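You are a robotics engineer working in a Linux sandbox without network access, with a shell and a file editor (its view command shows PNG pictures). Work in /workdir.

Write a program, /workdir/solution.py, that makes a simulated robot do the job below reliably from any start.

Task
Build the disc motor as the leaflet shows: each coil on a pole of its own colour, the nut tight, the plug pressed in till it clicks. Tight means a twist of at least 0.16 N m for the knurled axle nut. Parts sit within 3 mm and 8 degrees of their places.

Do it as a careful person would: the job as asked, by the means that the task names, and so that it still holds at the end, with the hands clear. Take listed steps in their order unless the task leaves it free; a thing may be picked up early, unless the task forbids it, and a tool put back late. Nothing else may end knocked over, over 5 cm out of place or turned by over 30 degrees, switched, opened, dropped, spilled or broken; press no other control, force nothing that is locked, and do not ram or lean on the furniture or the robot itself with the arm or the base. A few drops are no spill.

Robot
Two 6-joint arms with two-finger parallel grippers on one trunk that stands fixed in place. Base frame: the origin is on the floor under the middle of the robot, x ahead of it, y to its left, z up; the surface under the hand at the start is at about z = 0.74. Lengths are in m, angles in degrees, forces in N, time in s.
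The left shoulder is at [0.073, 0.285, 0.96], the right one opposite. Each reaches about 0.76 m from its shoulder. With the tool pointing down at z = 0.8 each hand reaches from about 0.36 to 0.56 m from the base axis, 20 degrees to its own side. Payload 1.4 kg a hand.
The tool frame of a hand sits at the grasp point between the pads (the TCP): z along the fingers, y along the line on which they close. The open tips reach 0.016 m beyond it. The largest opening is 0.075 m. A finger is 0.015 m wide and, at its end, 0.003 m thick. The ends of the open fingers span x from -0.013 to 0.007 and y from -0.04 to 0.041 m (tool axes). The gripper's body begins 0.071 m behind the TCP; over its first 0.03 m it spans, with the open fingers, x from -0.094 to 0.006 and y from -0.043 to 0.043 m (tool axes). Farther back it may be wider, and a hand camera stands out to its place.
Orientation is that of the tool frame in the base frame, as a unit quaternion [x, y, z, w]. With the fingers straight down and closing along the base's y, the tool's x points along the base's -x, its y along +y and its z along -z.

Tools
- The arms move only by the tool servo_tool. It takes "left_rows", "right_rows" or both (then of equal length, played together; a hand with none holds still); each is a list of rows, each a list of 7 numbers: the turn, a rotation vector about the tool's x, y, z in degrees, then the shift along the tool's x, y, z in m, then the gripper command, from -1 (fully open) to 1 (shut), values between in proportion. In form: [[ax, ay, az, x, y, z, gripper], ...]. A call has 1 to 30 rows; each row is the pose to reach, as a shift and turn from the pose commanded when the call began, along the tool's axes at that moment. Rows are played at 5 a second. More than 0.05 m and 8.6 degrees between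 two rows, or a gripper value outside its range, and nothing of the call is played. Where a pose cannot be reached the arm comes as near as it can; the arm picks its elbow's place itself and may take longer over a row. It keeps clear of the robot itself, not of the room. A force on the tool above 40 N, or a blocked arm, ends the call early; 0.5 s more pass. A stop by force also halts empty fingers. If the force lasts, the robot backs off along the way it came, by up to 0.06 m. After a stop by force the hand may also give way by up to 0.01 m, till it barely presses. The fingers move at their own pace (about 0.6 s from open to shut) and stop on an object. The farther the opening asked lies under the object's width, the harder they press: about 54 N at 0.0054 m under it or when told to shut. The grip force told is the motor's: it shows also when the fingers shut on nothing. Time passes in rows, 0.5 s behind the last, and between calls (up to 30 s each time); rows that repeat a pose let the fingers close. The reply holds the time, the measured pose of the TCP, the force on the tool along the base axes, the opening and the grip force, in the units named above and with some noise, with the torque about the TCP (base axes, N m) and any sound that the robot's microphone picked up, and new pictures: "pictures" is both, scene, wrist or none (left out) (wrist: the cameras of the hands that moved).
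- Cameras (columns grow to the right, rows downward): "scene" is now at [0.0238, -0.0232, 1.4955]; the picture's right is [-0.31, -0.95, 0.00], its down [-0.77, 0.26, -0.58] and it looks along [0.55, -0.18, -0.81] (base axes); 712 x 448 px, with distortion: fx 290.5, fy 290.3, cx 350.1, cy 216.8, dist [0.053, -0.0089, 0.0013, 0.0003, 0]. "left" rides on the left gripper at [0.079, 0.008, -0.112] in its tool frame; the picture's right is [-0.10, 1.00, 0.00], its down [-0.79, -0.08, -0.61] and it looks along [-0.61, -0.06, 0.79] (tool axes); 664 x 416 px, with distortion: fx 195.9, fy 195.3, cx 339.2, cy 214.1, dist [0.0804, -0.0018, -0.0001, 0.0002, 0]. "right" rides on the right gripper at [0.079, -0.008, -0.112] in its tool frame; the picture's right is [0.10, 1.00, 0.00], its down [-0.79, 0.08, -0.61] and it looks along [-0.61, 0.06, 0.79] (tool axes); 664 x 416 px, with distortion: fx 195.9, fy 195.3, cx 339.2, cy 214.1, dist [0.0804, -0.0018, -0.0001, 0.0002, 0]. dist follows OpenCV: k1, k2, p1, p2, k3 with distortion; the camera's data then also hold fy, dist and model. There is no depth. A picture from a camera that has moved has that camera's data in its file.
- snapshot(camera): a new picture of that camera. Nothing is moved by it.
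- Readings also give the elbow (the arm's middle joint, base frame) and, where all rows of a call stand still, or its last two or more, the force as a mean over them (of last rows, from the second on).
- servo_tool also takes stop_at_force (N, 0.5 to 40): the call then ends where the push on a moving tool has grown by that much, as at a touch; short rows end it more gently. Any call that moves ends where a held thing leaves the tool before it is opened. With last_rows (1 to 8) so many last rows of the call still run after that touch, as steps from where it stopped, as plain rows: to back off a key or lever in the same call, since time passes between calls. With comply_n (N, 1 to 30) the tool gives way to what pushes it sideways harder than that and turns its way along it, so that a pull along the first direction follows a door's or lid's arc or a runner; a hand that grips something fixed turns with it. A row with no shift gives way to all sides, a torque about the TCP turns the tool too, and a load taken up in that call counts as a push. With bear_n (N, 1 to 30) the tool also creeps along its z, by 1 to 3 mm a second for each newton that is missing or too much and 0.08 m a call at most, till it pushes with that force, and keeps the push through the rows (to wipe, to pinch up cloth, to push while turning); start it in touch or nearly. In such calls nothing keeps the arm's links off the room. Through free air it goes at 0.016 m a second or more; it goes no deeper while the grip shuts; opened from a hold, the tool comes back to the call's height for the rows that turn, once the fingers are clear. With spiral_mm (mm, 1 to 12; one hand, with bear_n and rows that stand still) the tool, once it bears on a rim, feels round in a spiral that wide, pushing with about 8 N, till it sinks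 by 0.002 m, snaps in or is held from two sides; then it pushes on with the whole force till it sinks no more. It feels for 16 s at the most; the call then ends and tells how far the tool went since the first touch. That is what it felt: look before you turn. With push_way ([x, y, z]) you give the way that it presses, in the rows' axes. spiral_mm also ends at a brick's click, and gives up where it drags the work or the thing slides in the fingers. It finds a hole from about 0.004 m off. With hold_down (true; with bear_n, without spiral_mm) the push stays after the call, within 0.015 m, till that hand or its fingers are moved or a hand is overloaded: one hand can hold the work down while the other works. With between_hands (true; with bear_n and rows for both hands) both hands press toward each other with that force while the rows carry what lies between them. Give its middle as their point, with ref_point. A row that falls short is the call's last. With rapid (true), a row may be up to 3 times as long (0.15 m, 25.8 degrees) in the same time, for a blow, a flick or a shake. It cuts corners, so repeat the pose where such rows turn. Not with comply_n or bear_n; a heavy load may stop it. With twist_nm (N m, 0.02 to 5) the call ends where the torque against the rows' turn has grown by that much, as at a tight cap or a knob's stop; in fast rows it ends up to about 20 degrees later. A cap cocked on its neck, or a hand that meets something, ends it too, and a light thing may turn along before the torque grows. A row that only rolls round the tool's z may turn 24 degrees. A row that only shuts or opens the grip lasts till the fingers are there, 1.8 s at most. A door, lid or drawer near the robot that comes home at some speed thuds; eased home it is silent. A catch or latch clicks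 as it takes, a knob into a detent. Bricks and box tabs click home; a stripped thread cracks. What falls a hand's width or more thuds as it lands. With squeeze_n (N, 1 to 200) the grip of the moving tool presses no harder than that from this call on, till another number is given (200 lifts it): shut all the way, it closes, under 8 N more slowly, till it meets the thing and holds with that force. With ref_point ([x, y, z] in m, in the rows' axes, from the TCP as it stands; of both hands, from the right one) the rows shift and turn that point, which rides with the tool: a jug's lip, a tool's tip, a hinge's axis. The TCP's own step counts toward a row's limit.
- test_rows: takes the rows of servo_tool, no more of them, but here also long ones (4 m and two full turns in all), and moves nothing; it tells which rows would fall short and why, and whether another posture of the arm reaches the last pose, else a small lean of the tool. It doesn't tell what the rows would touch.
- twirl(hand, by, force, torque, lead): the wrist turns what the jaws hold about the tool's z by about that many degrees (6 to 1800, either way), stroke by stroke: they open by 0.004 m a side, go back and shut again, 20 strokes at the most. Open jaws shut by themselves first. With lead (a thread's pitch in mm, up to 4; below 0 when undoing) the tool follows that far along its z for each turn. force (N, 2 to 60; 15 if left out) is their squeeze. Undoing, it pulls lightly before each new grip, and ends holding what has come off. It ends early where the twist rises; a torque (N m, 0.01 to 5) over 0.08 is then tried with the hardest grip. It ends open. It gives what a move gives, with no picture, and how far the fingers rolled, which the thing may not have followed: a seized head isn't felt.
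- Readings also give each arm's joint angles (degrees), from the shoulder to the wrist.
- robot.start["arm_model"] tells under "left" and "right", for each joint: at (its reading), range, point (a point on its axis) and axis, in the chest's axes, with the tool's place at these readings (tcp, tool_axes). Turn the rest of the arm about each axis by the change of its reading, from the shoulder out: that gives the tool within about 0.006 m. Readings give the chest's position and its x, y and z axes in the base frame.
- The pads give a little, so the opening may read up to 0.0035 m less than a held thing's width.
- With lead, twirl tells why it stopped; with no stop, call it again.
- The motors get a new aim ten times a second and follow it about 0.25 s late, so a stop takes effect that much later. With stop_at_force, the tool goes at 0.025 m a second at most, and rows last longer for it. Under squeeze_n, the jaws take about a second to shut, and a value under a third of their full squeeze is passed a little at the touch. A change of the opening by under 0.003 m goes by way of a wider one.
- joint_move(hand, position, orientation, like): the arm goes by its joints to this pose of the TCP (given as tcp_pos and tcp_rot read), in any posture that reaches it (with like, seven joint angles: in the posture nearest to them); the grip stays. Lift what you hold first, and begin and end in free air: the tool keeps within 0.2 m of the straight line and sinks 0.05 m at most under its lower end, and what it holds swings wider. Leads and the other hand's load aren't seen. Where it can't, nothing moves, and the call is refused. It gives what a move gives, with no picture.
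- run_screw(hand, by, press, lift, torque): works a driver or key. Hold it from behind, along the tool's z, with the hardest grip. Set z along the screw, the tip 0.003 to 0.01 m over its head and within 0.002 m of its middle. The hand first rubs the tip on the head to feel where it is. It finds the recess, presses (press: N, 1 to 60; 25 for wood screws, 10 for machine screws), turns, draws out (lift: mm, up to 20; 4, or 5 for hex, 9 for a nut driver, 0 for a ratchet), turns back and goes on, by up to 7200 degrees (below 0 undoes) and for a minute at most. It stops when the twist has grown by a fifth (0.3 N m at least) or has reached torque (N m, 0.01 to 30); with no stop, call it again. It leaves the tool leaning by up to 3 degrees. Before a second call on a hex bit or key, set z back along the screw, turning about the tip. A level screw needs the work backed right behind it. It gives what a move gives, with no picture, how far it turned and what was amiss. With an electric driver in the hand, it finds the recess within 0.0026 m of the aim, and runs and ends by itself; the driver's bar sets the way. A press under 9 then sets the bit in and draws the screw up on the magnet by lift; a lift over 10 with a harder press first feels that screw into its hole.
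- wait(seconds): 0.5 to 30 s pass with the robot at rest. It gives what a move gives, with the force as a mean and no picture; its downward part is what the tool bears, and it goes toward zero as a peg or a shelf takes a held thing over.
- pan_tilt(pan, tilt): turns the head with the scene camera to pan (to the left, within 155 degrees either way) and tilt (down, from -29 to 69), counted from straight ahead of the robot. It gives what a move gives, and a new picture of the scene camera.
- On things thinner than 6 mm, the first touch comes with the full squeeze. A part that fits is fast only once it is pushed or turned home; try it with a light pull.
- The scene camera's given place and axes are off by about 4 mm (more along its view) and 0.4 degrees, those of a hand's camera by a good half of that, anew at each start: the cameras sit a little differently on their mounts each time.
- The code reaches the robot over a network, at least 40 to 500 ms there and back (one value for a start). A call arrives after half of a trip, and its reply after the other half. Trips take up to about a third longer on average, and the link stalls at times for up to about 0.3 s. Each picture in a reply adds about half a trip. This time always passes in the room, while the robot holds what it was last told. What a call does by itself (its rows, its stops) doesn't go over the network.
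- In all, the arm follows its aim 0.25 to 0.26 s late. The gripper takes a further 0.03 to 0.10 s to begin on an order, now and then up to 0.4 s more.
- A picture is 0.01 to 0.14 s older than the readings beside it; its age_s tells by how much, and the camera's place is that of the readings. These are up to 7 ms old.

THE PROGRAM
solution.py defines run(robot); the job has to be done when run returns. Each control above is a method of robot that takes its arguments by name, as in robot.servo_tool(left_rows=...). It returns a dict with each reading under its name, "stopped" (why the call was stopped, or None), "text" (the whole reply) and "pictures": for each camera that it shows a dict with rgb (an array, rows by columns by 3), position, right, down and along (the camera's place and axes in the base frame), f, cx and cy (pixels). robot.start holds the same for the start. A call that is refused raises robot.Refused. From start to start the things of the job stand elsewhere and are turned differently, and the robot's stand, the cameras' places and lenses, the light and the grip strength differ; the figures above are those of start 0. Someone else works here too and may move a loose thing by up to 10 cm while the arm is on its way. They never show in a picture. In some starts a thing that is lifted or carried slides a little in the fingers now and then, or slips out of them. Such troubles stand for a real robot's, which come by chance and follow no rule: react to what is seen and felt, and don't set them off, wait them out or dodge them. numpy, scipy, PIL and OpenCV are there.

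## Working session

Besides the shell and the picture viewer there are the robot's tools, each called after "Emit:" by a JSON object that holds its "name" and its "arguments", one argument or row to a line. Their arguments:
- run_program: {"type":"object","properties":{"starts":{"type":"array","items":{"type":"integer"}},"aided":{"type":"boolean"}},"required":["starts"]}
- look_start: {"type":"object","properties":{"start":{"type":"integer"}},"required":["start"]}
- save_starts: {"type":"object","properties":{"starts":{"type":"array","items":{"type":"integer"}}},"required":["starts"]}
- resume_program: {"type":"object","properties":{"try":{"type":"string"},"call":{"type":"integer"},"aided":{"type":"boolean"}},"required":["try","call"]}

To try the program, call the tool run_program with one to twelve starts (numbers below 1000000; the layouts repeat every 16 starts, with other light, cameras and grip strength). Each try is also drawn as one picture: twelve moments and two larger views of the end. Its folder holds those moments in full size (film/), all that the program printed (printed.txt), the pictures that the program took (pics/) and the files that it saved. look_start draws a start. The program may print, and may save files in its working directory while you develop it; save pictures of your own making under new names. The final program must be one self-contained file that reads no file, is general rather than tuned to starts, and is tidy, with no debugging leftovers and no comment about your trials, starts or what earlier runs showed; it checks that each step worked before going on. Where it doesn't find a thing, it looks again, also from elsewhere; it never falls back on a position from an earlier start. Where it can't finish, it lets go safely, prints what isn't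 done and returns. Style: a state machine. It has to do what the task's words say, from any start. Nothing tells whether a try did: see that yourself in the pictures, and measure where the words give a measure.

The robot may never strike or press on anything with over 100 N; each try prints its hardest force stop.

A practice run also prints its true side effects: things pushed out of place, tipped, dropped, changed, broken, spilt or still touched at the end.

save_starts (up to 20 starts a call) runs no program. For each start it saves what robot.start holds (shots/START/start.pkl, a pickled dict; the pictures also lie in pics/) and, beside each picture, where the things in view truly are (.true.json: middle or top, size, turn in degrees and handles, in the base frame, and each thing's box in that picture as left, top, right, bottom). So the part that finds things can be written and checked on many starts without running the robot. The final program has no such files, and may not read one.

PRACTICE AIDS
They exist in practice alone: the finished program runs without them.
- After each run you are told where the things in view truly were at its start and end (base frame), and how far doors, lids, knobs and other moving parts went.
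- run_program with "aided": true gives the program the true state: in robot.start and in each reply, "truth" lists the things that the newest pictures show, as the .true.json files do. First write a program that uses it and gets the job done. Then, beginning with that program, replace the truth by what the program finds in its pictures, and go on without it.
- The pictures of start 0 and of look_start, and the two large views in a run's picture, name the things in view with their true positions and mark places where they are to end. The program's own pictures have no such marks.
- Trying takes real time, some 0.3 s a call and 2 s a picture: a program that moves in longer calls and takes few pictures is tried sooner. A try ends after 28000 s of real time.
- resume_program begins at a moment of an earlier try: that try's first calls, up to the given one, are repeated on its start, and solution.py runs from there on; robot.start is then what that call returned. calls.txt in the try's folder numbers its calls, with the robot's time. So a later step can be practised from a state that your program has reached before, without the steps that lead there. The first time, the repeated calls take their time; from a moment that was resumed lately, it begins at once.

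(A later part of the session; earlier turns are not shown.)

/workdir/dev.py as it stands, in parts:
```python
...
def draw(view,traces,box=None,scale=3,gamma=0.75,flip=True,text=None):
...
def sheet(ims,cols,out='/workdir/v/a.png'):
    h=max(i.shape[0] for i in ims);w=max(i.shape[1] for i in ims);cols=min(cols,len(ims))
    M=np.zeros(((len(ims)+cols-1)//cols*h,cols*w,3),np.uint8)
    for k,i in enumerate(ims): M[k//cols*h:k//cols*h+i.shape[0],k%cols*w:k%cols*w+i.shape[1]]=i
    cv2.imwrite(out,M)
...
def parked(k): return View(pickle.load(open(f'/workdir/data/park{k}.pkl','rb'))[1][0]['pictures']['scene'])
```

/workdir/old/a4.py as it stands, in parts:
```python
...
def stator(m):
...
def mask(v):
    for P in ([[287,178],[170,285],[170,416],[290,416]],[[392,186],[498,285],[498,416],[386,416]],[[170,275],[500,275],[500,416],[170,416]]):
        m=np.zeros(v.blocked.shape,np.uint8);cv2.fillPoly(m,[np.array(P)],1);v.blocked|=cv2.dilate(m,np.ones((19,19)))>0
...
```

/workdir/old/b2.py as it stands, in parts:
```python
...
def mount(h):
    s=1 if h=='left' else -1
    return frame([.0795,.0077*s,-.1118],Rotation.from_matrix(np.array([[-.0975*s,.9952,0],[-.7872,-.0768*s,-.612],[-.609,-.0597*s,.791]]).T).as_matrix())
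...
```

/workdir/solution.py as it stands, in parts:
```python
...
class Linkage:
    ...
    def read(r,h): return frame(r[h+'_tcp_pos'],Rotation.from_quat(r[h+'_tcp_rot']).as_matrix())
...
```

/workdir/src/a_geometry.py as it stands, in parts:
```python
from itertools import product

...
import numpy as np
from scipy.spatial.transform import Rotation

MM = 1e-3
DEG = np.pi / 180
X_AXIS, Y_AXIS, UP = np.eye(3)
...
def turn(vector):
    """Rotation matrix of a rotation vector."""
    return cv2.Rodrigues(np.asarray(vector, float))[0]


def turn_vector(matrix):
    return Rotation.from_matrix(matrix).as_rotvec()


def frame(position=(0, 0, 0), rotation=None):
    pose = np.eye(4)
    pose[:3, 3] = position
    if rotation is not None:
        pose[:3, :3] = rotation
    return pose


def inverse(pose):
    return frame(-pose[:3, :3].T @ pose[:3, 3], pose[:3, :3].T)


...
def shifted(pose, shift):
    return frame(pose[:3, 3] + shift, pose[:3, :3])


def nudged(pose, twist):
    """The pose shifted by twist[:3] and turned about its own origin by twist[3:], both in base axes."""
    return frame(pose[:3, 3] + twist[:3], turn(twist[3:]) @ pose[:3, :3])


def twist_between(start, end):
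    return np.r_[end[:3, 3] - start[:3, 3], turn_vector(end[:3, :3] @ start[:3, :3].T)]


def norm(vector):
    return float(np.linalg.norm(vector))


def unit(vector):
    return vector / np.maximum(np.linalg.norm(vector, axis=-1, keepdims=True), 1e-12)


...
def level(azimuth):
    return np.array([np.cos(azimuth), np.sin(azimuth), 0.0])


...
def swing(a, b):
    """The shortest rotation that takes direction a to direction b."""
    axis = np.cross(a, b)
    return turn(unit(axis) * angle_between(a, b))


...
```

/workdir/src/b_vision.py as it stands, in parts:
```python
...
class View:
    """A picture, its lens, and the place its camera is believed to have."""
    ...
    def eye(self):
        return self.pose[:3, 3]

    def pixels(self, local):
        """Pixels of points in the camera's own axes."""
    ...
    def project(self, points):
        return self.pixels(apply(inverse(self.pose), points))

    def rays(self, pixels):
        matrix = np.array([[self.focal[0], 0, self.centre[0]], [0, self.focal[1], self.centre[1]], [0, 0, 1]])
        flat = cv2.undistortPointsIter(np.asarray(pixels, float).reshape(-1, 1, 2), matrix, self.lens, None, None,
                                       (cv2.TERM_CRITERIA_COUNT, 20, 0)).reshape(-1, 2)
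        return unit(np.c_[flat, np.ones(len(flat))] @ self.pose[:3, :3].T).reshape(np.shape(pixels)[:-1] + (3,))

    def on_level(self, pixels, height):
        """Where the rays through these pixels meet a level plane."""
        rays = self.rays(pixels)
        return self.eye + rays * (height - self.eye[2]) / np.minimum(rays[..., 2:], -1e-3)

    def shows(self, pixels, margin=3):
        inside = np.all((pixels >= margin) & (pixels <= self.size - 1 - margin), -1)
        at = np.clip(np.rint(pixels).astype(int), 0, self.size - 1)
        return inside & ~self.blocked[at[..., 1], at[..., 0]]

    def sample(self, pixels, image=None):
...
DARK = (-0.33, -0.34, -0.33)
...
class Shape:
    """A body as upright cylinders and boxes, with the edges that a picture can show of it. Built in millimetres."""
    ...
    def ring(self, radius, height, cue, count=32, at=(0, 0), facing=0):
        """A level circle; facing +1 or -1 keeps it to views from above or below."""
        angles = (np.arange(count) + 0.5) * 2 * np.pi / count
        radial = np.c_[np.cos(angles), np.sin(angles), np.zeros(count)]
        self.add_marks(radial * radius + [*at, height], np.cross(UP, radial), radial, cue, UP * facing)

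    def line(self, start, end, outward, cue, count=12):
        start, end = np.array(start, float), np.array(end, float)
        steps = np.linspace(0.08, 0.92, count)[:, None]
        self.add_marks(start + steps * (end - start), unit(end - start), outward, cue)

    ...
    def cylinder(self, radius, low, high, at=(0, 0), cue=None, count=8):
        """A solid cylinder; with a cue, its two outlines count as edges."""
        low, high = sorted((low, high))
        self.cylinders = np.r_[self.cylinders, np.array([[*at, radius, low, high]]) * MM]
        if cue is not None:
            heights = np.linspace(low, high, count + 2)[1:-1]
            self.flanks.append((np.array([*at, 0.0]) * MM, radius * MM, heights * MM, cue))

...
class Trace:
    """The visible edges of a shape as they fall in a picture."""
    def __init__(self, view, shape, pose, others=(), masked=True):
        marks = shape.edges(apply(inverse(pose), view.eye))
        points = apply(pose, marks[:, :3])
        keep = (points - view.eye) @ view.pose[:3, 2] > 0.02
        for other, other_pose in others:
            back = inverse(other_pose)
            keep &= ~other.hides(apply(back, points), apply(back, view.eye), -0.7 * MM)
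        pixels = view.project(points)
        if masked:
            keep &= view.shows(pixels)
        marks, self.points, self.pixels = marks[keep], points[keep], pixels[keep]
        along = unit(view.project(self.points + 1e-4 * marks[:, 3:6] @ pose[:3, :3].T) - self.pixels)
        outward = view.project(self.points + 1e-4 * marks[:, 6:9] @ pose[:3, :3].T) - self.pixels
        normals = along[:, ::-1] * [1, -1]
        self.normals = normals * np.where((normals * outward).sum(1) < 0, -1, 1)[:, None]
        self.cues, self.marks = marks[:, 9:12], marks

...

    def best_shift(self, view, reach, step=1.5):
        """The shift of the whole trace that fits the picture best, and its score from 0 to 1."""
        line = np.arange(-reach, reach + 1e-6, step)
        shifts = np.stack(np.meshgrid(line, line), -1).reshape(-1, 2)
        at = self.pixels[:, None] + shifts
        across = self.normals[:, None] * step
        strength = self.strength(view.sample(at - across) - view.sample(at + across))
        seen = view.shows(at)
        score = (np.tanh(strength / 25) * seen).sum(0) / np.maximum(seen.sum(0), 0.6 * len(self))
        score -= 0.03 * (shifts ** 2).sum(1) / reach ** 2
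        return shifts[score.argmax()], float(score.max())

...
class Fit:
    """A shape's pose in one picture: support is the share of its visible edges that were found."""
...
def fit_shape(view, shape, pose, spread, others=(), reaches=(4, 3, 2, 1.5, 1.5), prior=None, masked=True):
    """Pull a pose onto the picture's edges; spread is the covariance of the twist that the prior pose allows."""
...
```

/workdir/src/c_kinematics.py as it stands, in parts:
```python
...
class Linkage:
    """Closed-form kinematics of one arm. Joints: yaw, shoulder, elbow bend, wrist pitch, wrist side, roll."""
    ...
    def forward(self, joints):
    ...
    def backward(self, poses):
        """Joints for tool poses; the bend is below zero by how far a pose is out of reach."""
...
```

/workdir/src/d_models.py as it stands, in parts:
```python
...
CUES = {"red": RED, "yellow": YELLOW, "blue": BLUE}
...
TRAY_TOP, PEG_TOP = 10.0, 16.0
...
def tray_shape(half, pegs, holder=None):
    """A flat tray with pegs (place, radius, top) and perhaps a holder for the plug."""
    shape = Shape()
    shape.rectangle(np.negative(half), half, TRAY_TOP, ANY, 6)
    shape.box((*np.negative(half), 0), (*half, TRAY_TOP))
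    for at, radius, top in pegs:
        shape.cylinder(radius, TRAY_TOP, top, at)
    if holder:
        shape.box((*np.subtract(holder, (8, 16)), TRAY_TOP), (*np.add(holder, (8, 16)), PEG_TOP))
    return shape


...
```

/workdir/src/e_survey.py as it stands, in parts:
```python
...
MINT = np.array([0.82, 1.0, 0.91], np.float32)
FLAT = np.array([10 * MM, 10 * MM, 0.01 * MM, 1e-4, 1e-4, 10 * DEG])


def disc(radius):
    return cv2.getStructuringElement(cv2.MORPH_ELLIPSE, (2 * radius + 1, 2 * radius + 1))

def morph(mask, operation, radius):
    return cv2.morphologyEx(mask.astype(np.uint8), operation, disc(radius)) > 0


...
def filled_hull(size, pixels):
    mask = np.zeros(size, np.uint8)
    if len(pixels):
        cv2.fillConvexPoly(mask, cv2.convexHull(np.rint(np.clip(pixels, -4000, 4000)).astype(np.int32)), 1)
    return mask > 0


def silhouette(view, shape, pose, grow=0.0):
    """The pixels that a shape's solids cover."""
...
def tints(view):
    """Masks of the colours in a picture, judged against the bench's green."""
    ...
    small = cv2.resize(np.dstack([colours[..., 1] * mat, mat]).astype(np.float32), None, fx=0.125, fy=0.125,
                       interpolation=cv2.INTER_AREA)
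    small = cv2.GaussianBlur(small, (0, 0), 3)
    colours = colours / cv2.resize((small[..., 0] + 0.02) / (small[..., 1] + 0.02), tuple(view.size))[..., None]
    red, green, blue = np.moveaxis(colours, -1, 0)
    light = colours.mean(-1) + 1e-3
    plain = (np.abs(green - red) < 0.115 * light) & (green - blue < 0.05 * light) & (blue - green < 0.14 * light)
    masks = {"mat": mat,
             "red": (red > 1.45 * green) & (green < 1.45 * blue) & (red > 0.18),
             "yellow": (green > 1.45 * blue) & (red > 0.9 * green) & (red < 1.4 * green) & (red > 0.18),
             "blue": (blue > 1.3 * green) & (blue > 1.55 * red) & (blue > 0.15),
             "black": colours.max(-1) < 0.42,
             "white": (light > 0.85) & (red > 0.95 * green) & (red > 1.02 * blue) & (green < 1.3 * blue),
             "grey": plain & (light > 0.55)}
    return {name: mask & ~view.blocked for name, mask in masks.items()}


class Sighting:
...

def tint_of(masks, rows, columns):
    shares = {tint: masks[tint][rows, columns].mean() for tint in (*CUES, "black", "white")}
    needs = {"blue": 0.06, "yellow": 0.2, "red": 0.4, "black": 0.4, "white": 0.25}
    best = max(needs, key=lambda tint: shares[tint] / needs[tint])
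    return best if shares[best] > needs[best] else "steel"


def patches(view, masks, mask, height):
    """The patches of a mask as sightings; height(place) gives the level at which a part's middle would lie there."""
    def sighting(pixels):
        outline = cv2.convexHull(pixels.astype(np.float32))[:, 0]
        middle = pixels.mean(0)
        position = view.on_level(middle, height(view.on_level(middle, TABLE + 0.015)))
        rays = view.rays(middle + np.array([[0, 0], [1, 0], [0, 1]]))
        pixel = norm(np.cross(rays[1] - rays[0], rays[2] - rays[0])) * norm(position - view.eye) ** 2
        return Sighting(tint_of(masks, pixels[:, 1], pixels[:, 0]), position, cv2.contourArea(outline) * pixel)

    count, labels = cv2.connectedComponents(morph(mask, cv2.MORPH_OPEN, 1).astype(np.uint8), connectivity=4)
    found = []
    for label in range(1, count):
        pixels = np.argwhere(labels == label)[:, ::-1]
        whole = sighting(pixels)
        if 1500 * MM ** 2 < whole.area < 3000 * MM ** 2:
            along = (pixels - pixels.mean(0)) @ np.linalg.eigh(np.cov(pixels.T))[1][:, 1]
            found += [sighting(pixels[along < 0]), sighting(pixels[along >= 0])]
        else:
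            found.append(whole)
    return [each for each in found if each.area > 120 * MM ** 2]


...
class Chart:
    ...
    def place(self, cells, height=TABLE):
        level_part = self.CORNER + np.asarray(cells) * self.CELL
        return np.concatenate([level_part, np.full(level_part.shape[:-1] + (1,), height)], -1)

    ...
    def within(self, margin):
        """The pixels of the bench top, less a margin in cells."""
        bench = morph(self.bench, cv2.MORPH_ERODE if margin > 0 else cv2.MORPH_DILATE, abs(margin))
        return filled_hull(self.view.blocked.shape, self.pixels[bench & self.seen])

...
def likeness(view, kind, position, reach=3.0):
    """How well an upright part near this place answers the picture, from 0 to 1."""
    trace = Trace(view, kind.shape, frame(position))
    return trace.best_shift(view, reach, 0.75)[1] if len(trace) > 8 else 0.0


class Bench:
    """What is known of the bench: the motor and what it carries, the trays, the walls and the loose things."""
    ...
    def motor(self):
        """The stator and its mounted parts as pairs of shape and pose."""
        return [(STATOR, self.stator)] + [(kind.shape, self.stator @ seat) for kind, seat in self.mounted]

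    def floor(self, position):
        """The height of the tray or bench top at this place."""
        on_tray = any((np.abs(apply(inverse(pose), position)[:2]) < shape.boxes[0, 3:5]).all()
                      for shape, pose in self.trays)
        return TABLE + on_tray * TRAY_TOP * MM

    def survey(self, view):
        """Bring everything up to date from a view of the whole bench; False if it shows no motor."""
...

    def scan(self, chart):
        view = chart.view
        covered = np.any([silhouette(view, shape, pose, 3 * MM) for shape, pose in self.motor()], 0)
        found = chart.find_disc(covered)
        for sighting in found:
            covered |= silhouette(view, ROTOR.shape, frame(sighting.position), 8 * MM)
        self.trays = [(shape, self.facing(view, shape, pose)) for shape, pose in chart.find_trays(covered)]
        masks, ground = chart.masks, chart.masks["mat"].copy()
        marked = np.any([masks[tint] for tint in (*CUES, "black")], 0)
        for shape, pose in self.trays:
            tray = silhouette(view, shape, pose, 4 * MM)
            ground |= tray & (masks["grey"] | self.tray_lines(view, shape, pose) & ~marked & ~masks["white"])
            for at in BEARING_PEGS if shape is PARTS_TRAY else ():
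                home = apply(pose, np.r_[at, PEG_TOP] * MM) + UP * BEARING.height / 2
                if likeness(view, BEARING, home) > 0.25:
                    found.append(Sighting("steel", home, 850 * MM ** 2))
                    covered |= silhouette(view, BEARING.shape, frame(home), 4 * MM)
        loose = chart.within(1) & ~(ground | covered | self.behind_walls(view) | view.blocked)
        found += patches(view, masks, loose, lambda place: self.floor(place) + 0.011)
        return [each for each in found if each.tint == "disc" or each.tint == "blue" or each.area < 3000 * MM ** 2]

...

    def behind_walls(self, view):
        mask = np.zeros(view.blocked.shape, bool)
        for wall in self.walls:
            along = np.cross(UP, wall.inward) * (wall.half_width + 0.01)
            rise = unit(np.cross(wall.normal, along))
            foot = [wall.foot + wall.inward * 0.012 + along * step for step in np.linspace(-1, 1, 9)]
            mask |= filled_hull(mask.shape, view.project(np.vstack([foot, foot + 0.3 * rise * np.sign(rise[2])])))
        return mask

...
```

```bash
cd /workdir; python - <<'E'
s=open('src/e_survey.py').read()
a=s.index('def tint_of(');b=s.index('def patches(')
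s=s[:a]+'''def tint_of(masks, rows, columns):
    """The first tint that has its share of these pixels."""
    needs = {"blue": 0.025, "yellow": 0.1, "red": 0.14, "black": 0.3, "white": 0.2}
    return next((tint for tint, need in needs.items() if masks[tint][rows, columns].mean() > need), "steel")


'''+s[b:]
s=s.replace("count, labels = cv2.connectedComponents(morph(mask, cv2.MORPH_OPEN, 1).astype(np.uint8), connectivity=4)","mask = morph(morph(mask, cv2.MORPH_CLOSE, 1), cv2.MORPH_OPEN, 1)\n    count, labels = cv2.connectedComponents(mask.astype(np.uint8), connectivity=4)")
s=s.replace("if 1500 * MM ** 2 < whole.area < 3000 * MM ** 2:","if 1800 * MM ** 2 < whole.area < 3200 * MM ** 2 and whole.tint in CUES:")
s=s.replace("loose = chart.within(1) & ~(ground | covered | self.behind_walls(view) | view.blocked)","ground |= self.behind_walls(view, -0.012) & ~np.any([masks[tint] for tint in CUES], 0)\n        loose = chart.within(1) & ~(ground | covered | self.behind_walls(view, 0.025) | view.blocked)")
s=s.replace("def behind_walls(self, view):","def behind_walls(self, view, depth):").replace("wall.inward * 0.012","wall.inward * depth")
s=s.replace('''"blue": (blue > 1.3 * green) & (blue > 1.55 * red) & (blue > 0.15)''','''"blue": (blue > 1.25 * green) & (blue > 1.3 * red) & (blue > 0.2)''')
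s=s.replace('''(red > 1.45 * green) & (green < 1.45 * blue)''','''(red > 1.45 * green) & (red > 1.3 * blue)''')
s=s.replace('''(green > 1.45 * blue) & (red > 0.9 * green)''','''(green > 1.35 * blue) & (red > 0.9 * green)''')
open('src/e_survey.py','w').write(s)
s=open('src/d_models.py').read()
s=s.replace('''        shape.cylinder(radius, TRAY_TOP, top, at)
''','''        shape.cylinder(radius, TRAY_TOP, top, at)
        shape.ring(radius, TRAY_TOP, DARK, 12, at)
''')
open('src/d_models.py','w').write(s)
E
python t_survey.py | cut -d'|' -f2 | sed 's/dis:disc:12469//; s/ste:bear:850/B/g; s/red:coil/r/g; s/yel:coil/y/g; s/blu:coil/b/g'
```

```text
  blu:??:8855 whi:??:394 ste:??:230/0.23 b:1171 r:1292/0.05 red:nut:1139/0.19 bla:spac:168 r:1250/0.05 b:923 r:886/0.04 b:1140 yel:coll:410 y:1128 y:1009 MISSED ['yellow bobbin coil', 'ball bearing', 'ball bearing']
  B/0.56 B/0.52 blu:??:9301 y:1214 y:1234 y:1232 b:1185 whi:??:786 b:1084 b:1062 r:1215/0.02 r:1225/0.03 red:nut:865/0.18 r:1185/0.04 bla:spac:157 yel:coll:386 MISSED []
  B/0.51 B/0.50 blu:??:9103 red:nut:1156/0.19 bla:spac:250 b:1128 whi:??:665 r:1056/0.05 y:1148 yel:coll:394 b:959 r:1187/0.02 b:934 y:1026 y:1065 ste:??:477/0.04 MISSED ['red bobbin coil']
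  B/0.47 B/0.46 blu:??:9429 r:1309/0.00 y:1200 b:1188 y:1194 b:1208 bla:spac:161 red:nut:1307/0.14 whi:??:925 r:1292/0.04 b:1172 r:1308/0.04 y:1142 yel:coll:421 MISSED []
  B/0.72 B/0.60 blu:??:9515 y:1254 b:1187 b:1034(d26) whi:??:752 y:1108 r:1207/0.03 bla:spac:224 red:nut:1221/0.11 y:1112 b:1133 r:1213/0.00 r:1176/0.02 yel:coll:413 MISSED []
  B/0.34 B/0.33 blu:??:8893 y:1193 r:1249/0.02 b:1007 y:1188 y:1175 yel:coll:432 b:1144 r:1331/0.05 r:1276/0.05 red:nut:1359/0.12 b:1099 whi:??:730 bla:spac:178 MISSED []
  B/0.49 B/0.50 blu:??:9237 r:1335/0.02 r:1326/0.01 b:1082 y:1250 b:999 whi:??:755 red:nut:1187/0.20 y:1062 y:1118 yel:coll:384 r:1231/0.04 b:1064 bla:spac:206 MISSED []
  B/0.48 B/0.47 blu:??:9209 whi:??:946 yel:coll:242 red:nut:1237/0.18 b:1176 bla:spac:154 y:1159 r:1301/0.03 r:1218/0.03 b:1203 r:1188/0.03 y:1077 bla:??:1763 b:1049 y:873 ste:??:258/0.03 ste:??:136/0.09 MISSED []
  B/0.53 B/0.47 blu:??:7677 whi:??:795 yel:coll:392 red:nut:1225/0.15 y:1138 r:1245/0.02 b:1137 b:1123 y:1165 y:1069 r:1180/0.03 bla:spac:190 r:1146/0.02 b:936 MISSED []
  B/0.72 B/0.65 blu:??:9245 r:1319/-0.03 y:1188 b:1178 y:1110 r:1177/0.02 bla:spac:240 y:1138 yel:coll:421 r:1183/-0.00 b:1075 red:nut:1209/0.10 b:1035 whi:??:804 MISSED []
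  B/0.66 B/0.60 blu:??:9445 b:1099 red:nut:1139/0.20 y:1145 whi:??:699 y:1141 r:1203/0.03 bla:spac:149 b:1128 y:1049 r:1235/0.02 r:1230/0.03 b:1028 yel:coll:397 MISSED []
  B/0.39 B/0.37 blu:??:9306 b:1269 b:1268 r:1118/0.07 y:1218 y:1239(d22) yel:coll:325 whi:??:493 y:1182 r:1317/0.07 b:1169 bla:spac:171 r:1334/0.04 bla:??:1645 red:nut:1537/0.12 MISSED []
  B/0.63 B/0.62 blu:??:9093 y:1246(d21) r:1269/-0.01 yel:??:1155 b:1054 bla:spac:186 r:1212/0.01 b:1093 b:1113 red:nut:1197/0.14 yel:coll:336 r:1184/0.01 y:1041 whi:??:689 MISSED ['yellow bobbin coil']
  B/0.45 B/0.43 blu:??:9565 yel:??:1298 y:1542 b:1180 red:nut:1294/0.15 r:1306/0.04 b:1114 b:1175 y:1224 r:1354/0.05 r:1272/0.04 whi:plug:780 bla:spac:170 yel:coll:613 MISSED []
  B/0.43 B/0.34 blu:??:9339 b:1184 r:1348/0.03 whi:??:773 red:nut:1186/0.20 y:1128 b:1197 r:1266/0.06 y:1131 b:1139 r:1225/0.06 y:1103 yel:coll:578 bla:spac:256 MISSED []
  B/0.65 B/0.52 blu:??:9807 y:1233 y:1209 r:1100/0.03 r:1258/-0.02 b:1116 red:nut:1228/0.17 whi:??:871 b:1130 b:1104 r:1311/0.03 y:1198 yel:coll:432 bla:spac:166 MISSED []
```

```bash
cd /workdir; df -h . | tail -1; python - <<'E'
s=open('src/e_survey.py').read()
s=s.replace('''        ground |= self.behind_walls(view, -0.012) & ~np.any([masks[tint] for tint in CUES], 0)
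''','''        ground |= self.behind_walls(view, -0.012) & ~coloured
''')
s=s.replace('''        marked = np.any([masks[tint] for tint in (*CUES, "black")], 0)
''','''        coloured = np.any([masks[tint] for tint in CUES], 0)
        marked = coloured | masks["black"] | masks["white"]
''').replace('''& ~marked & ~masks["white"])''','''& ~marked)''')
s=s.replace('''        found += patches(view, masks, loose, lambda place: self.floor(place) + 0.011)
''','''        near_colour = morph(coloured & loose, cv2.MORPH_DILATE, 3)
        for mask in (loose & near_colour, loose & ~near_colour):
            found += [new for new in patches(view, masks, mask, lambda place: self.floor(place) + 0.011)
                      if all(norm(new.position - old.position) > old.radius + 3 * MM for old in found)]
''')
s=s.replace("each.area > 120 * MM ** 2]","each.area > (70 if each.tint == \"black\" else 150) * MM ** 2]")
s=s.replace('''    def scan(self, chart):''','''    def candidates(self, kind):
        """The sightings that may be a part of this kind, the likeliest first."""
        def doubt(sighting):
            usual = np.pi * kind.radius ** 2 if kind is ROTOR else USUAL_AREA[kind.name.split()[-1]] * MM ** 2
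            tint = 0 if sighting.tint == kind.tint else 2 if {sighting.tint, kind.tint} & {"steel"} else 9
            if kind is COLLAR and sighting.tint in ("white", "black"):
                tint = 2
            if sighting.tint == "red" and kind.tint == "red":
                nut = likeness(self.chart.view, NUT, sighting.position - UP * 3 * MM)
                coil = likeness(self.chart.view, COILS["red"], sighting.position)
                tint = np.clip(12 * (nut - coil - 0.07) * (-1 if kind is NUT else 1), -0.5, 1.5) + 0.5
            return tint + 3 * max(abs(np.log(sighting.area / usual)) - 0.25, 0)

        return [each for each in sorted(self.sightings, key=doubt) if doubt(each) < 4]

    def scan(self, chart):''')
s=s.replace("10 * DEG])\n\n\ndef disc",'10 * DEG])\nUSUAL_AREA = {"coil": 1100, "nut": 1150, "bearing": 900, "plug": 750, "collar": 400, "spacer": 190}  # square mm\n\n\ndef disc')
s+='''

def seek(view, shape, pose, reach, others=(), masked=True, on_level=True):
    """The pose moved to where its edges lie best within reach pixels, and its score."""
    trace = Trace(view, shape, pose, others, False)
    if len(trace) < 8:
        return pose, 0.0
    shift, score = trace.best_shift(view, reach, max(1.0, reach / 14), masked)
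    middle = trace.points.mean(0)
    pixel = view.project(middle)
    if on_level:
        return shifted(pose, view.on_level(pixel + shift, middle[2]) - middle), score
    about = frame(view.eye)
    return about @ frame(rotation=swing(view.rays(pixel), view.rays(pixel + shift))) @ inverse(about) @ pose, score


def resting_ways(kind):
    """Rotations in which a part may rest, each with how far its tilt is in doubt."""
    ways = [(turn(UP * yaw), 1.5 * DEG) for yaw in (np.arange(0, np.pi, 12 * DEG) if not kind.round else [0])]
    if kind.round and kind is not ROTOR:
        ways += [(turn(level(way) * 27 * DEG), 12 * DEG) for way in np.arange(8) * np.pi / 4]
        ways += [(turn(level(way) * np.pi / 2), 12 * DEG) for way in np.arange(10) * np.pi / 10]
    return ways


def agreement(view, masks, kind, fit):
    """A fit's support, less what the colours inside and around its outline say against it."""
    body = silhouette(view, kind.shape, fit.pose)
    inside = morph(body, cv2.MORPH_ERODE, 1) & ~view.blocked
    if inside.sum() < 30:
        return 0.0
    band = morph(body, cv2.MORPH_DILATE, 5) & ~morph(body, cv2.MORPH_DILATE, 1)
    score = fit.support - masks["mat"][inside].mean()
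    tint = tint_of(masks, *np.nonzero(inside))
    if kind.tint in masks:
        score -= masks[kind.tint][band].mean() + (masks[kind.tint][inside].mean() < 0.12)
    if tint in CUES and tint != kind.tint and masks[tint][inside].mean() > 0.3:
        score -= 1
    return float(score)


def locate(view, kind, place, floor, reach=0.03):
    """The pose of a part that rests near this place, with how well it agrees with the picture."""
    masks, tries = tints(view), []
    pixels = float(np.clip(0.8 * reach * view.focal[0] / norm(place - view.eye), 8, 42))
    for rotation, doubt in resting_ways(kind):
        pose = frame([*place[:2], floor + kind.depth(rotation[:, 2])], rotation)
        pose, score = seek(view, kind.shape, pose, pixels)
        tries.append((score + 0.1 * (doubt < 5 * DEG), doubt, pose))
    best = (-np.inf, None)
    for _, doubt, pose in sorted(tries, key=lambda each: -each[0])[:6]:
        pose, _ = seek(view, kind.shape, pose, 8)
        spread = [0.012, 0.012, 0.006, doubt, doubt, 15 * DEG]
        fit = fit_shape(view, kind.shape, pose, spread, reaches=(5, 4, 3, 2, 1.5, 1.5))
        score = agreement(view, masks, kind, fit) + 0.06 * (doubt < 5 * DEG)
        best = max(best, (score, fit.pose), key=lambda each: each[0])
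    return best[1], best[0]
'''
open('src/e_survey.py','w').write(s)
s=open('src/b_vision.py').read()
s=s.replace("def best_shift(self, view, reach, step=1.5):","def best_shift(self, view, reach, step=1.5, masked=True):")
s=s.replace("        seen = view.shows(at)\n","        seen = view.shows(at, masked)\n")
s=s.replace('''    def shows(self, pixels, margin=3):
        inside = np.all((pixels >= margin) & (pixels <= self.size - 1 - margin), -1)
        at = np.clip(np.rint(pixels).astype(int), 0, self.size - 1)
        return inside & ~self.blocked[at[..., 1], at[..., 0]]
''','''    def shows(self, pixels, masked=True):
        inside = np.all((pixels >= 3) & (pixels <= self.size - 4), -1)
        at = np.clip(np.rint(pixels).astype(int), 0, self.size - 1)
        return inside & ~self.blocked[at[..., 1], at[..., 0]] if masked else inside
''')
s=s.replace('''        if masked:
            keep &= view.shows(pixels)
''','''        keep &= view.shows(pixels, masked)
''')
open('src/b_vision.py','w').write(s)
s=open('src/a_geometry.py').read()
s+='''

def covariance(rotation, spreads):
    """Covariance of a twist in base axes, from its spreads along and about these axes."""
    axes = np.kron(np.eye(2), rotation)
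    return axes @ np.diag(np.square(spreads)) @ axes.T


def carry(offset):
    """Matrix that restates a twist about a point that lies at this offset."""
    matrix = np.eye(6)
    matrix[:3, 3:] = np.cross(np.eye(3), offset).T
    return matrix
'''
open('src/a_geometry.py','w').write(s)
E
cat > src/f_arm.py <<'E'


# ---------------------------------------------------------------- the hand and the arm

WIDEST = 0.075
ANCHOR = np.array([0.0, 0.0, 9 * MM])  # the point between the pads that is put on a part's axis
# Sections of a finger in millimetres: z, the x of its back edge, and its thickness. Its front is at FRONT.
FINGER = np.array([[15.5, -5, 2.5], [8, -11, 3.7], [-6, -21, 6], [-14, -27, 8], [-34, -45, 16.5], [-50, -68, 23],
                   [-66, -80, 24]])
FRONT = 6.9


def camera_mount(hand):
    side = 1 if hand == "left" else -1
    axes = np.array([[-0.0975 * side, 0.9952, 0], [-0.7872, -0.0768 * side, -0.612], [-0.609, -0.0597 * side, 0.791]])
    return frame(np.array([79.5, 7.7 * side, -111.8]) * MM, Rotation.from_matrix(axes.T).as_matrix())


def finger_outline(opening):
    """The edges by which the fingers show where their camera truly sits."""
    shape, half = Shape(), opening / 2 / MM
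    for side in (-1, 1):
        for a, b, outward, count in (((FRONT, 2.5, 13.5), (FRONT, 5.38, -1.6), (0, side, 0), 10),
                                     ((FRONT, 7.0, -11.6), (FRONT, 22.1, -47.6), (0, side, 0), 20),
                                     ((-9.1, 0, 10.4), (-22.1, -0.16, -7.6), (0, -side, 0), 8),
                                     ((-28.1, 0.23, -15.6), (-45.1, 1.44, -33.6), (0, -side, 0), 12),
                                     ((FRONT, 0.5, 14.4), (FRONT, 1.5, 14.4), (0, 0, 1), 3)):
            shape.line(*[(x, side * (half + y), z) for x, y, z in (a, b)], outward, DARK, count)
    shape.line((FRONT, half - 30, -66.3), (FRONT, half - 15, -66.3), (0, 0, 1), DARK, 10)
    return shape


def hand_cover(opening):
    """Corners of convex pieces that cover the hand in its own camera's picture."""
    half, pieces = opening / 2 / MM, []
    for side, sections in product((-1, 1), zip(FINGER, FINGER[1:])):
        pieces.append([(x, side * (half + y), z) for z, back, thick in sections
                       for x, y in ((FRONT, 0), (FRONT, thick), (back, 0))])
    pieces.append(list(product((FRONT, -30), (half - 36, half + 25), (-66, -80))))
    pieces.append(list(product((FRONT + 2, -94), (-58, 58), (-74, -105))))
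    pieces.append(list(product((0, -80), (-45, 45), (-100, -150))))
    return [np.array(piece, float) * MM for piece in pieces]


def hand_points(opening):
    """Points on the hand in its tool frame, and for each how much room it needs beyond that."""
    half, rows = opening / 2 / MM, []
    for z in (15.5, 12, 8, 3, -3, -9, -16, -23, -30, -37, -44, -51, -58, -66):
        back, thick = (np.interp(-z, -FINGER[:, 0], FINGER[:, k]) for k in (1, 2))
        section = [(FRONT, 0), (FRONT, thick), (back, 0), (back, 0.5 * thick), ((FRONT + back) / 2, 0.8 * thick)]
        section += [(FRONT, thick / 2)] * (thick > 9)
        rows += [(x, side * (half + y), z, min(3, (15.5 - z) / 25)) for side in (-1, 1) for x, y in section]
    wide = max(45, half + 24)
    rows += [(x, y, z, 3) for y in np.linspace(-wide, wide, 11)
             for x, z in ((FRONT, -66), (FRONT, -84), (FRONT, -101), (-20, -71), (-94, -68), (-94, -101))]
    rows += [(x, 0, z, 12) for x, z in ((5, -118), (22, -122), (39, -124), (56, -124))]
    rows += [(85, y, -120, 20) for y in (-8, 8)]
    rows += [(-44, 0, z, 36) for z in (-120, -150, -180, -215, -250)]
    rows = np.array(rows) * MM
    return rows[:, :3], rows[:, 3]


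class Misreading:
    """How far the tool truly is from its reading: a Gaussian process, taught by pictures of the motor."""

    BACKLASH = 0.11 * DEG
    SMOOTH = np.square([1.2 * MM] * 3 + [0.25 * DEG] * 3)
    PASSING = np.square([0.7 * MM] * 3 + [0.1 * DEG] * 3)

    def __init__(self, linkage):
        self.linkage = linkage
        self.samples, self.errors, self.noises = [], [], []
        self.weights, self.gain = np.zeros(0), np.zeros((0, 0))

    def sample(self, reading, lag, odometer):
        """The causes of an error at this reading, each as the twist that one standard deviation of it gives."""
        joints = self.linkage.backward(reading)
        here = self.linkage.forward(joints)
        axes = np.column_stack([twist_between(here, pose) for pose in self.linkage.forward(joints + 1e-5 * np.eye(6))]) / 1e-5
        out = reading[:3, 3] - self.linkage.base
        load = (norm(out[:2]) - 0.5) / 0.2
        causes = [axes * 1.4 * DEG, axes[:, 1:4] * load * 0.2 * DEG, axes[:, :1] * lag * 0.4,
                  carry(out) * [0.01, 0.01, 0.004, 0.4 * DEG, 0.4 * DEG, 0.8 * DEG],
                  np.kron(np.eye(2), reading[:3, :3]) * ([1 * MM] * 3 + [0.25 * DEG] * 3),
                  np.r_[out - unit(out) * 0.55, 0, 0, 0][:, None] * 0.012]
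        return np.hstack(causes), joints, odometer, -axes[:, 0] * lag

    def kernel(self, a, b):
        smooth = np.exp(-0.5 * np.sum(((a[1] - b[1]) / [0.35, 0.35, 0.6, 0.7, 0.7, 0.9]) ** 2))
        return a[0] @ b[0].T + np.diag(self.SMOOTH * smooth + self.PASSING * np.exp(-abs(a[2] - b[2]) / 0.5))

    def links(self, sample):
        return np.hstack([np.zeros((6, 0))] + [self.kernel(sample, other) for other in self.samples])

    def twist(self, sample):
        return sample[3] + self.links(sample) @ self.weights

    def doubt(self, sample):
        links = self.links(sample)
        return self.kernel(sample, sample) - links @ self.gain @ links.T

    def learn(self, sample, twist, noise):
        self.samples = self.samples[:3] + self.samples[3:][-40:] + [sample]
        self.errors = self.errors[:3] + self.errors[3:][-40:] + [twist - sample[3]]
        self.noises = self.noises[:3] + self.noises[3:][-40:] + [noise]
        self.gain = np.linalg.inv(np.vstack([self.links(each) for each in self.samples]) + block_diag(*self.noises))
        self.weights = self.gain @ np.concatenate(self.errors)

    def joint_errors(self):
        """The share of the error that acts like fixed offsets of the joints and of the arm's base."""
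        if not self.samples:
            return np.zeros(6), np.zeros(3)
        causes = np.vstack([sample[0] for sample in self.samples]).T @ self.weights
        return causes[:6] * 1.4 * DEG, causes[10:13] * [0.01, 0.01, 0.004]


class Arm:
    """One arm. Poses given to it and told by it are true ones; only aims are in terms of its readings."""

    def __init__(self, robot, hand):
        self.robot, self.hand, self.side = robot, hand, 1 if hand == "left" else -1
        self.linkage = Linkage(robot.start, hand)
        self.misreading = Misreading(self.linkage)
        self.mount, self.mount_known = camera_mount(hand), False
        self.reading = self.read(robot.start)
        self.command = self.reading
        self.lag = self.odometer = 0.0
        self.opening, self.width = WIDEST, robot.start[hand + "_grip_width"]
        self.parked = False

    def read(self, reply):
        return frame(reply[self.hand + "_tcp_pos"], Rotation.from_quat(reply[self.hand + "_tcp_rot"]).as_matrix())

    def sample(self):
        return self.misreading.sample(self.reading, self.lag, self.odometer)

    @property
    def pose(self):
        return nudged(self.reading, self.misreading.twist(self.sample()))

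    def aim_for(self, pose):
        """The reading at which the tool will truly have this pose."""
        start, aim = self.linkage.backward(self.reading), pose
        for _ in range(3):
            change = self.linkage.backward(aim) - start
            lag = np.clip(self.lag + change[0], -Misreading.BACKLASH, Misreading.BACKLASH)
            twist = self.misreading.twist(self.misreading.sample(aim, lag, self.odometer + norm(change)))
            aim = nudged(pose, -twist)
        return aim

    def joints(self, poses):
        """Roughly the joint readings for these true poses; the bend is below zero where they are out of reach."""
        offsets, shift = self.misreading.joint_errors()
        joints = self.linkage.backward(frame(-shift) @ poses)
        joints[..., 2] = np.minimum(joints[..., 2] - offsets[2], joints[..., 2])
        return joints - offsets * [1, 1, 0, 1, 1, 1]

    def poses(self, joints):
        offsets, shift = self.misreading.joint_errors()
        return frame(shift) @ self.linkage.forward(joints + offsets)

    def note(self, reply, aims=()):
        """Take in a reply, following the play of the yaw joint along the aims that led there."""
        reading = self.read(reply)
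        steps = np.diff(self.linkage.backward(np.array([self.reading, *aims[:-2:3], reading])), axis=0)
        for step in steps:
            self.lag = float(np.clip(self.lag + step[0], -Misreading.BACKLASH, Misreading.BACKLASH))
        self.odometer += float(np.linalg.norm(steps, axis=1).sum())
        self.reading, self.width = reading, reply[self.hand + "_grip_width"]
        self.force, self.torque = (np.array(reply[self.hand + name]) for name in ("_contact_force", "_torque"))

    def play(self, aims, openings=None, **options):
        """Move through these aims, one a row. Gives the last reply; a stop ends it."""
        openings = [self.opening] * len(aims) if openings is None else openings
        self.parked = False
        for first in range(0, len(aims), 30):
            batch, back = aims[first:first + 30], inverse(self.command)
            rows = [[*(turn_vector((back @ aim)[:3, :3]) / DEG).tolist(), *(back @ aim)[:3, 3].tolist(),
                     float(np.clip(1 - 2 * opening / WIDEST, -1, 1))] for aim, opening in zip(batch, openings[first:])]
            reply = self.robot.servo_tool(**{self.hand + "_rows": rows}, **options)
            self.note(reply, batch)
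            self.command, self.opening = batch[-1], openings[first + len(batch) - 1]
            if reply["stopped"]:
                self.command = self.reading
                break
        return reply

    def sweep(self, stops, speed=0.2):
        """Go through these joint readings, easing in and out. False if the arm was stopped."""
        self.command = self.reading
        stops = [self.linkage.backward(self.reading), *stops]
        joints = np.vstack([stops[:1]] + [np.linspace(a, b, 41)[1:] for a, b in zip(stops, stops[1:])])
        steps = np.array([twist_between(a, b) for a, b in pairwise(self.linkage.forward(joints))])
        length = np.maximum(np.linalg.norm(steps[:, :3], axis=1), np.linalg.norm(steps[:, 3:], axis=1) * 0.3)
        length = np.r_[0, np.cumsum(length + 1e-9)]
        count = int(np.ceil(length[-1] / (speed / 5))) + 3
        pace = np.minimum(np.minimum(np.arange(1, count + 1), np.arange(count, 0, -1)) / 3 - 1 / 6, 1)
        marks = np.r_[np.cumsum(pace) / pace.sum(), 1] * length[-1]
        path = self.linkage.forward(np.column_stack([np.interp(marks, length, column) for column in joints.T]))
        return not self.play(list(path))["stopped"]

    def glide(self, aim, step=0.012, rest=1, **options):
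        """Go straight from the commanded pose to this aim, by at most step a row."""
        twist = twist_between(self.command, aim)
        count = int(np.ceil(max(norm(twist[:3]) / step, norm(twist[3:]) / (5 * DEG), 1)))
        shares = [*(np.arange(count) + 1) / count] + [1] * rest
        return self.play([nudged(self.command, twist * share) for share in shares], **options)

    def move(self, pose, step=0.012, **options):
        """Go straight to a pose from free air."""
        self.command = self.reading
        return self.glide(self.aim_for(pose), step, **options)

    def settle(self, pose, across=0.8 * MM, upright=1.5 * MM):
        """Creep up on a pose until the joints' friction leaves the hand within these distances of it."""
        for _ in range(4):
            miss = twist_between(self.pose, pose)
            if norm(miss[:2]) < across and abs(miss[2]) < upright and norm(miss[3:]) < 1 * DEG:
                return True
            self.move(nudged(pose, -0.15 * miss))
        return False

    def grip(self, opening, rows=3, **options):
        return self.play([self.command] * rows, [opening] * rows, **options)

    def look(self):
        """A picture from the hand, placed by the arm's readings and with the hand itself masked."""
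        view = View(self.robot.snapshot(camera=self.hand)["pictures"][self.hand])
        if not self.mount_known:
            self.find_mount(view)
        view.pose = self.mount
        for piece in hand_cover(self.width):
            view.blocked |= filled_hull(view.blocked.shape, view.project(piece))
        view.blocked = morph(view.blocked, cv2.MORPH_DILATE, 3 if self.mount_known else 8)
        view.pose = self.pose @ self.mount
        return view

    def find_mount(self, view):
        """Learn from the outline of the empty fingers how the camera sits on the hand."""
        view.pose, shape = self.mount, finger_outline(self.width)
        spread = carry(-view.eye) @ covariance(np.eye(3), [2.5 * MM] * 3 + [0.25 * DEG] * 3) @ carry(-view.eye).T
        fits = []
        for depth in (-4 * MM, 0, 4 * MM):
            pose = frame(self.mount[:3, 2] * depth)
            pose = frame(seek(view, shape, pose, 12, on_level=False)[0][:3] @ [FRONT * MM, 0, -0.02, 1] - [FRONT * MM, 0, -0.02])
            fits.append(fit_shape(view, shape, pose, spread, reaches=(6, 5, 4, 3, 2, 1.5, 1.5), prior=np.eye(4)))
        fit = max(fits, key=lambda each: each.support)
        if fit.support > 0.75:
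            self.mount, self.mount_known = inverse(fit.pose) @ self.mount, True

    def sight(self, view, bench, others=()):
        """Correct the arm's idea of its pose, and the view's, by where the motor shows. False if it doesn't."""
        sample, pose = self.sample(), self.pose
        others = bench.motor()[1:] + list(others)
        onto = carry(bench.stator[:3, 3] - pose[:3, 3])
        doubt = 4 * onto @ self.misreading.doubt(sample) @ onto.T
        reach = np.sqrt(np.trace(doubt[:3, :3])) * view.focal[0] / norm(bench.stator[:3, 3] - view.eye)
        fit = Fit(bench.stator)
        for pixels in (float(np.clip(reach, 5, 50)), 50.0):
            start, _ = seek(view, STATOR, bench.stator, pixels, others, on_level=False)
            riders = [(shape, start @ inverse(bench.stator) @ at) for shape, at in others]
            reaches = (8, 6, 4, 3, 2, 1.5, 1.5) if pixels > 12 else (4, 3, 2, 1.5, 1.5)
            fit = fit_shape(view, STATOR, start, doubt * max(1, pixels / reach) ** 2, riders, reaches, bench.stator)
            if fit.support > 0.5:
                break
        if fit.support < 0.5 or fit.count < 40:
            return False
        noise = np.linalg.inv(fit.information + np.diag([1e2] * 6)) + covariance(np.eye(3), [0.15 * MM] * 3 + [0.08 * DEG] * 3)
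        back = np.linalg.inv(onto)
        self.misreading.learn(sample, twist_between(self.reading, bench.stator @ inverse(fit.pose) @ pose), back @ noise @ back.T)
        view.pose = self.pose @ self.mount
        return True
E
sed -i 's/^from itertools import product/from itertools import pairwise, product/; s/^from scipy.spatial.transform import Rotation/from scipy.linalg import block_diag\nfrom scipy.spatial.transform import Rotation/' src/a_geometry.py
cat > t_gp.py <<'E'
from dev import *
st,log=pickle.load(open('runs/003_start2/log.pkl','rb'))
class R:
    start=st
    def snapshot(s,camera): return s.r
rb=R();b=Bench();b.survey(parked(2));A={h:Arm(rb,h) for h in('left','right')};ims=[];E=[]
for tag,h,c,r in log:
    a=A[h]
    if h+'_tcp_pos' in r: a.note(r)
    if r.get('pictures') and h in r['pictures'] and tag[:4] in('view','step'):
        rb.r=r;t=time.time();v=a.look();p=a.pose;ok=a.sight(v,b);e=twist_between(p,a.pose)
        print(h[0],tag,ok,a.mount_known,(e[:3]/MM).round(1),(e[3:]/DEG).round(2),round(time.time()-t,2)) if len(a.misreading.samples)<5 or not ok else E.append(e)
        if len(a.misreading.samples) in(1,2,5):
            v.rgb[v.blocked]=v.rgb[v.blocked]*.5+[60,0,0];ims.append(draw(v,[Trace(v,STATOR,b.stator)],(0,0,664,416),.95,.7))
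print(np.std(E,0)*[1e3,1e3,1e3,57,57,57],time.time()-t)
for a in A.values(): print((twist_between(camera_mount(a.hand),a.mount)*[1e3,1e3,1e3,57,57,57]),a.misreading.joint_errors()[0]/DEG,a.misreading.joint_errors()[1]/MM)
sheet(ims[:6],3)
E
python t_gp.py; python t_survey.py | cut -d'|' -f2 | sed 's/dis:disc:12469//; s/ste:bear:850/B/g; s/red:coil/r/g; s/yel:coil/y/g; s/blu:coil/b/g; s/\b\([ryb]\):[0-9/.-]*/\1/g'; python t_gp.py >/dev/null
```

```text
/dev/vda        252G  1.8G   80G   3% /
l step0 True True [ -6.4 -10.8   5.7] [-0.   -2.24  0.11] 0.14
l step0 True True [ 0.2  0.2 -0.5] [-0.01  0.01  0.08] 0.03
l step0 True True [-0.2  0.4 -0.1] [ 0.05  0.01 -0.01] 0.03
l step0 True True [-0.1 -0.4  0.2] [-0.02 -0.03  0.  ] 0.03
r view True True [-2.6 -8.8  1.2] [ 0.8  -2.36  0.86] 0.13
r view True True [-0.7 -1.2 -0.8] [-0.15 -0.06  0.12] 0.03
r view True True [-0.5  1.  -0.3] [-0.09 -0.1   0.1 ] 0.03
r view True True [-2.3 -0.1 -0.5] [-0.06  0.05  0.36] 0.03
[0.61 0.89 0.51 0.09 0.08 0.07] 0.0346066951751709
[ 1.23  1.23 -0.44  0.01 -0.04 -0.01] [-0.42  0.23 -0.89 -1.62  0.85 -0.4 ] [-12.72  -7.1    0.5 ]
[-0.66  1.96 -0.89 -0.21 -0.06 -0.02] [-0.16  0.02  0.36 -2.1  -0.06 -1.47] [-12.25  -9.22   1.  ]
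  blu:??:8848 b r red:nut:1139/0.19 r b r b yel:coll:410 y y y whi:??:394 ste:??:230/0.23 bla:spac:168 MISSED ['ball bearing', 'ball bearing']
  B/0.56 B/0.52 blu:??:9287 y y y b b b r r red:nut:865/0.18 r yel:coll:386 whi:??:786 bla:spac:157 MISSED []
  B/0.51 B/0.50 blu:??:9094 red:nut:1156/0.19 b r y yel:coll:394 b r b y y r bla:spac:250 whi:??:665 ste:??:477/0.04 MISSED []
  B/0.47 B/0.46 blu:??:9418 r y b y b red:nut:1307/0.14 r b r y yel:coll:421 bla:spac:161 whi:??:925 MISSED []
  B/0.72 B/0.60 blu:??:9496 y b b(d26) y r red:nut:1221/0.11 y b r r yel:coll:413 whi:??:752 bla:spac:224 MISSED []
  B/0.34 B/0.33 blu:??:8881 y r b y y yel:coll:432 b r r red:nut:1359/0.12 b whi:??:730 bla:spac:178 MISSED []
  B/0.49 B/0.50 blu:??:9222 r r b y b(d20) red:nut:1187/0.20 y y yel:coll:384 r b whi:??:755 bla:spac:206 MISSED []
  B/0.48 B/0.47 blu:??:9192 yel:coll:242 red:nut:1237/0.18 b y r r b r y b y whi:??:946 bla:spac:154 bla:coil:80 bla:??:1763 ste:??:258/0.03 MISSED []
  B/0.53 B/0.47 blu:??:7647 yel:coll:392 red:nut:1225/0.15 y r b b y y r r b whi:??:795 bla:spac:190 MISSED []
  B/0.72 B/0.65 blu:??:9229 r y b y r y yel:coll:421 r b red:nut:1209/0.10 b bla:coil:99(d21) bla:spac:240 whi:??:804 MISSED []
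  B/0.66 B/0.60 blu:??:9429 b(d20) red:nut:1139/0.20 y y r b y r r b yel:coll:397 whi:??:699 bla:spac:149 MISSED []
  B/0.39 B/0.37 blu:??:9295 b b r y y(d22) yel:coll:325 y r b r red:nut:1444/0.13 whi:??:493 bla:spac:171 bla:??:1645 MISSED []
  B/0.63 B/0.62 blu:??:9079 y(d21) r yel:??:1155 b r b b(d20) red:nut:1197/0.14 yel:coll:336 r y bla:spac:186 whi:??:689 MISSED ['yellow bobbin coil']
  B/0.45 B/0.43 blu:??:9553 yel:??:1298 y b red:nut:1294/0.15 r b b y r r yel:coll:527 whi:plug:780 bla:spac:170 MISSED []
  B/0.43 B/0.34 blu:??:9322 b r red:nut:1186/0.20 y b r y b r y yel:coll:507 whi:??:773 bla:spac:256 MISSED []
  B/0.65 B/0.52 blu:??:9792 y y r r b red:nut:1228/0.17 b b r y yel:coll:432 whi:??:871 bla:spac:166 MISSED []
```

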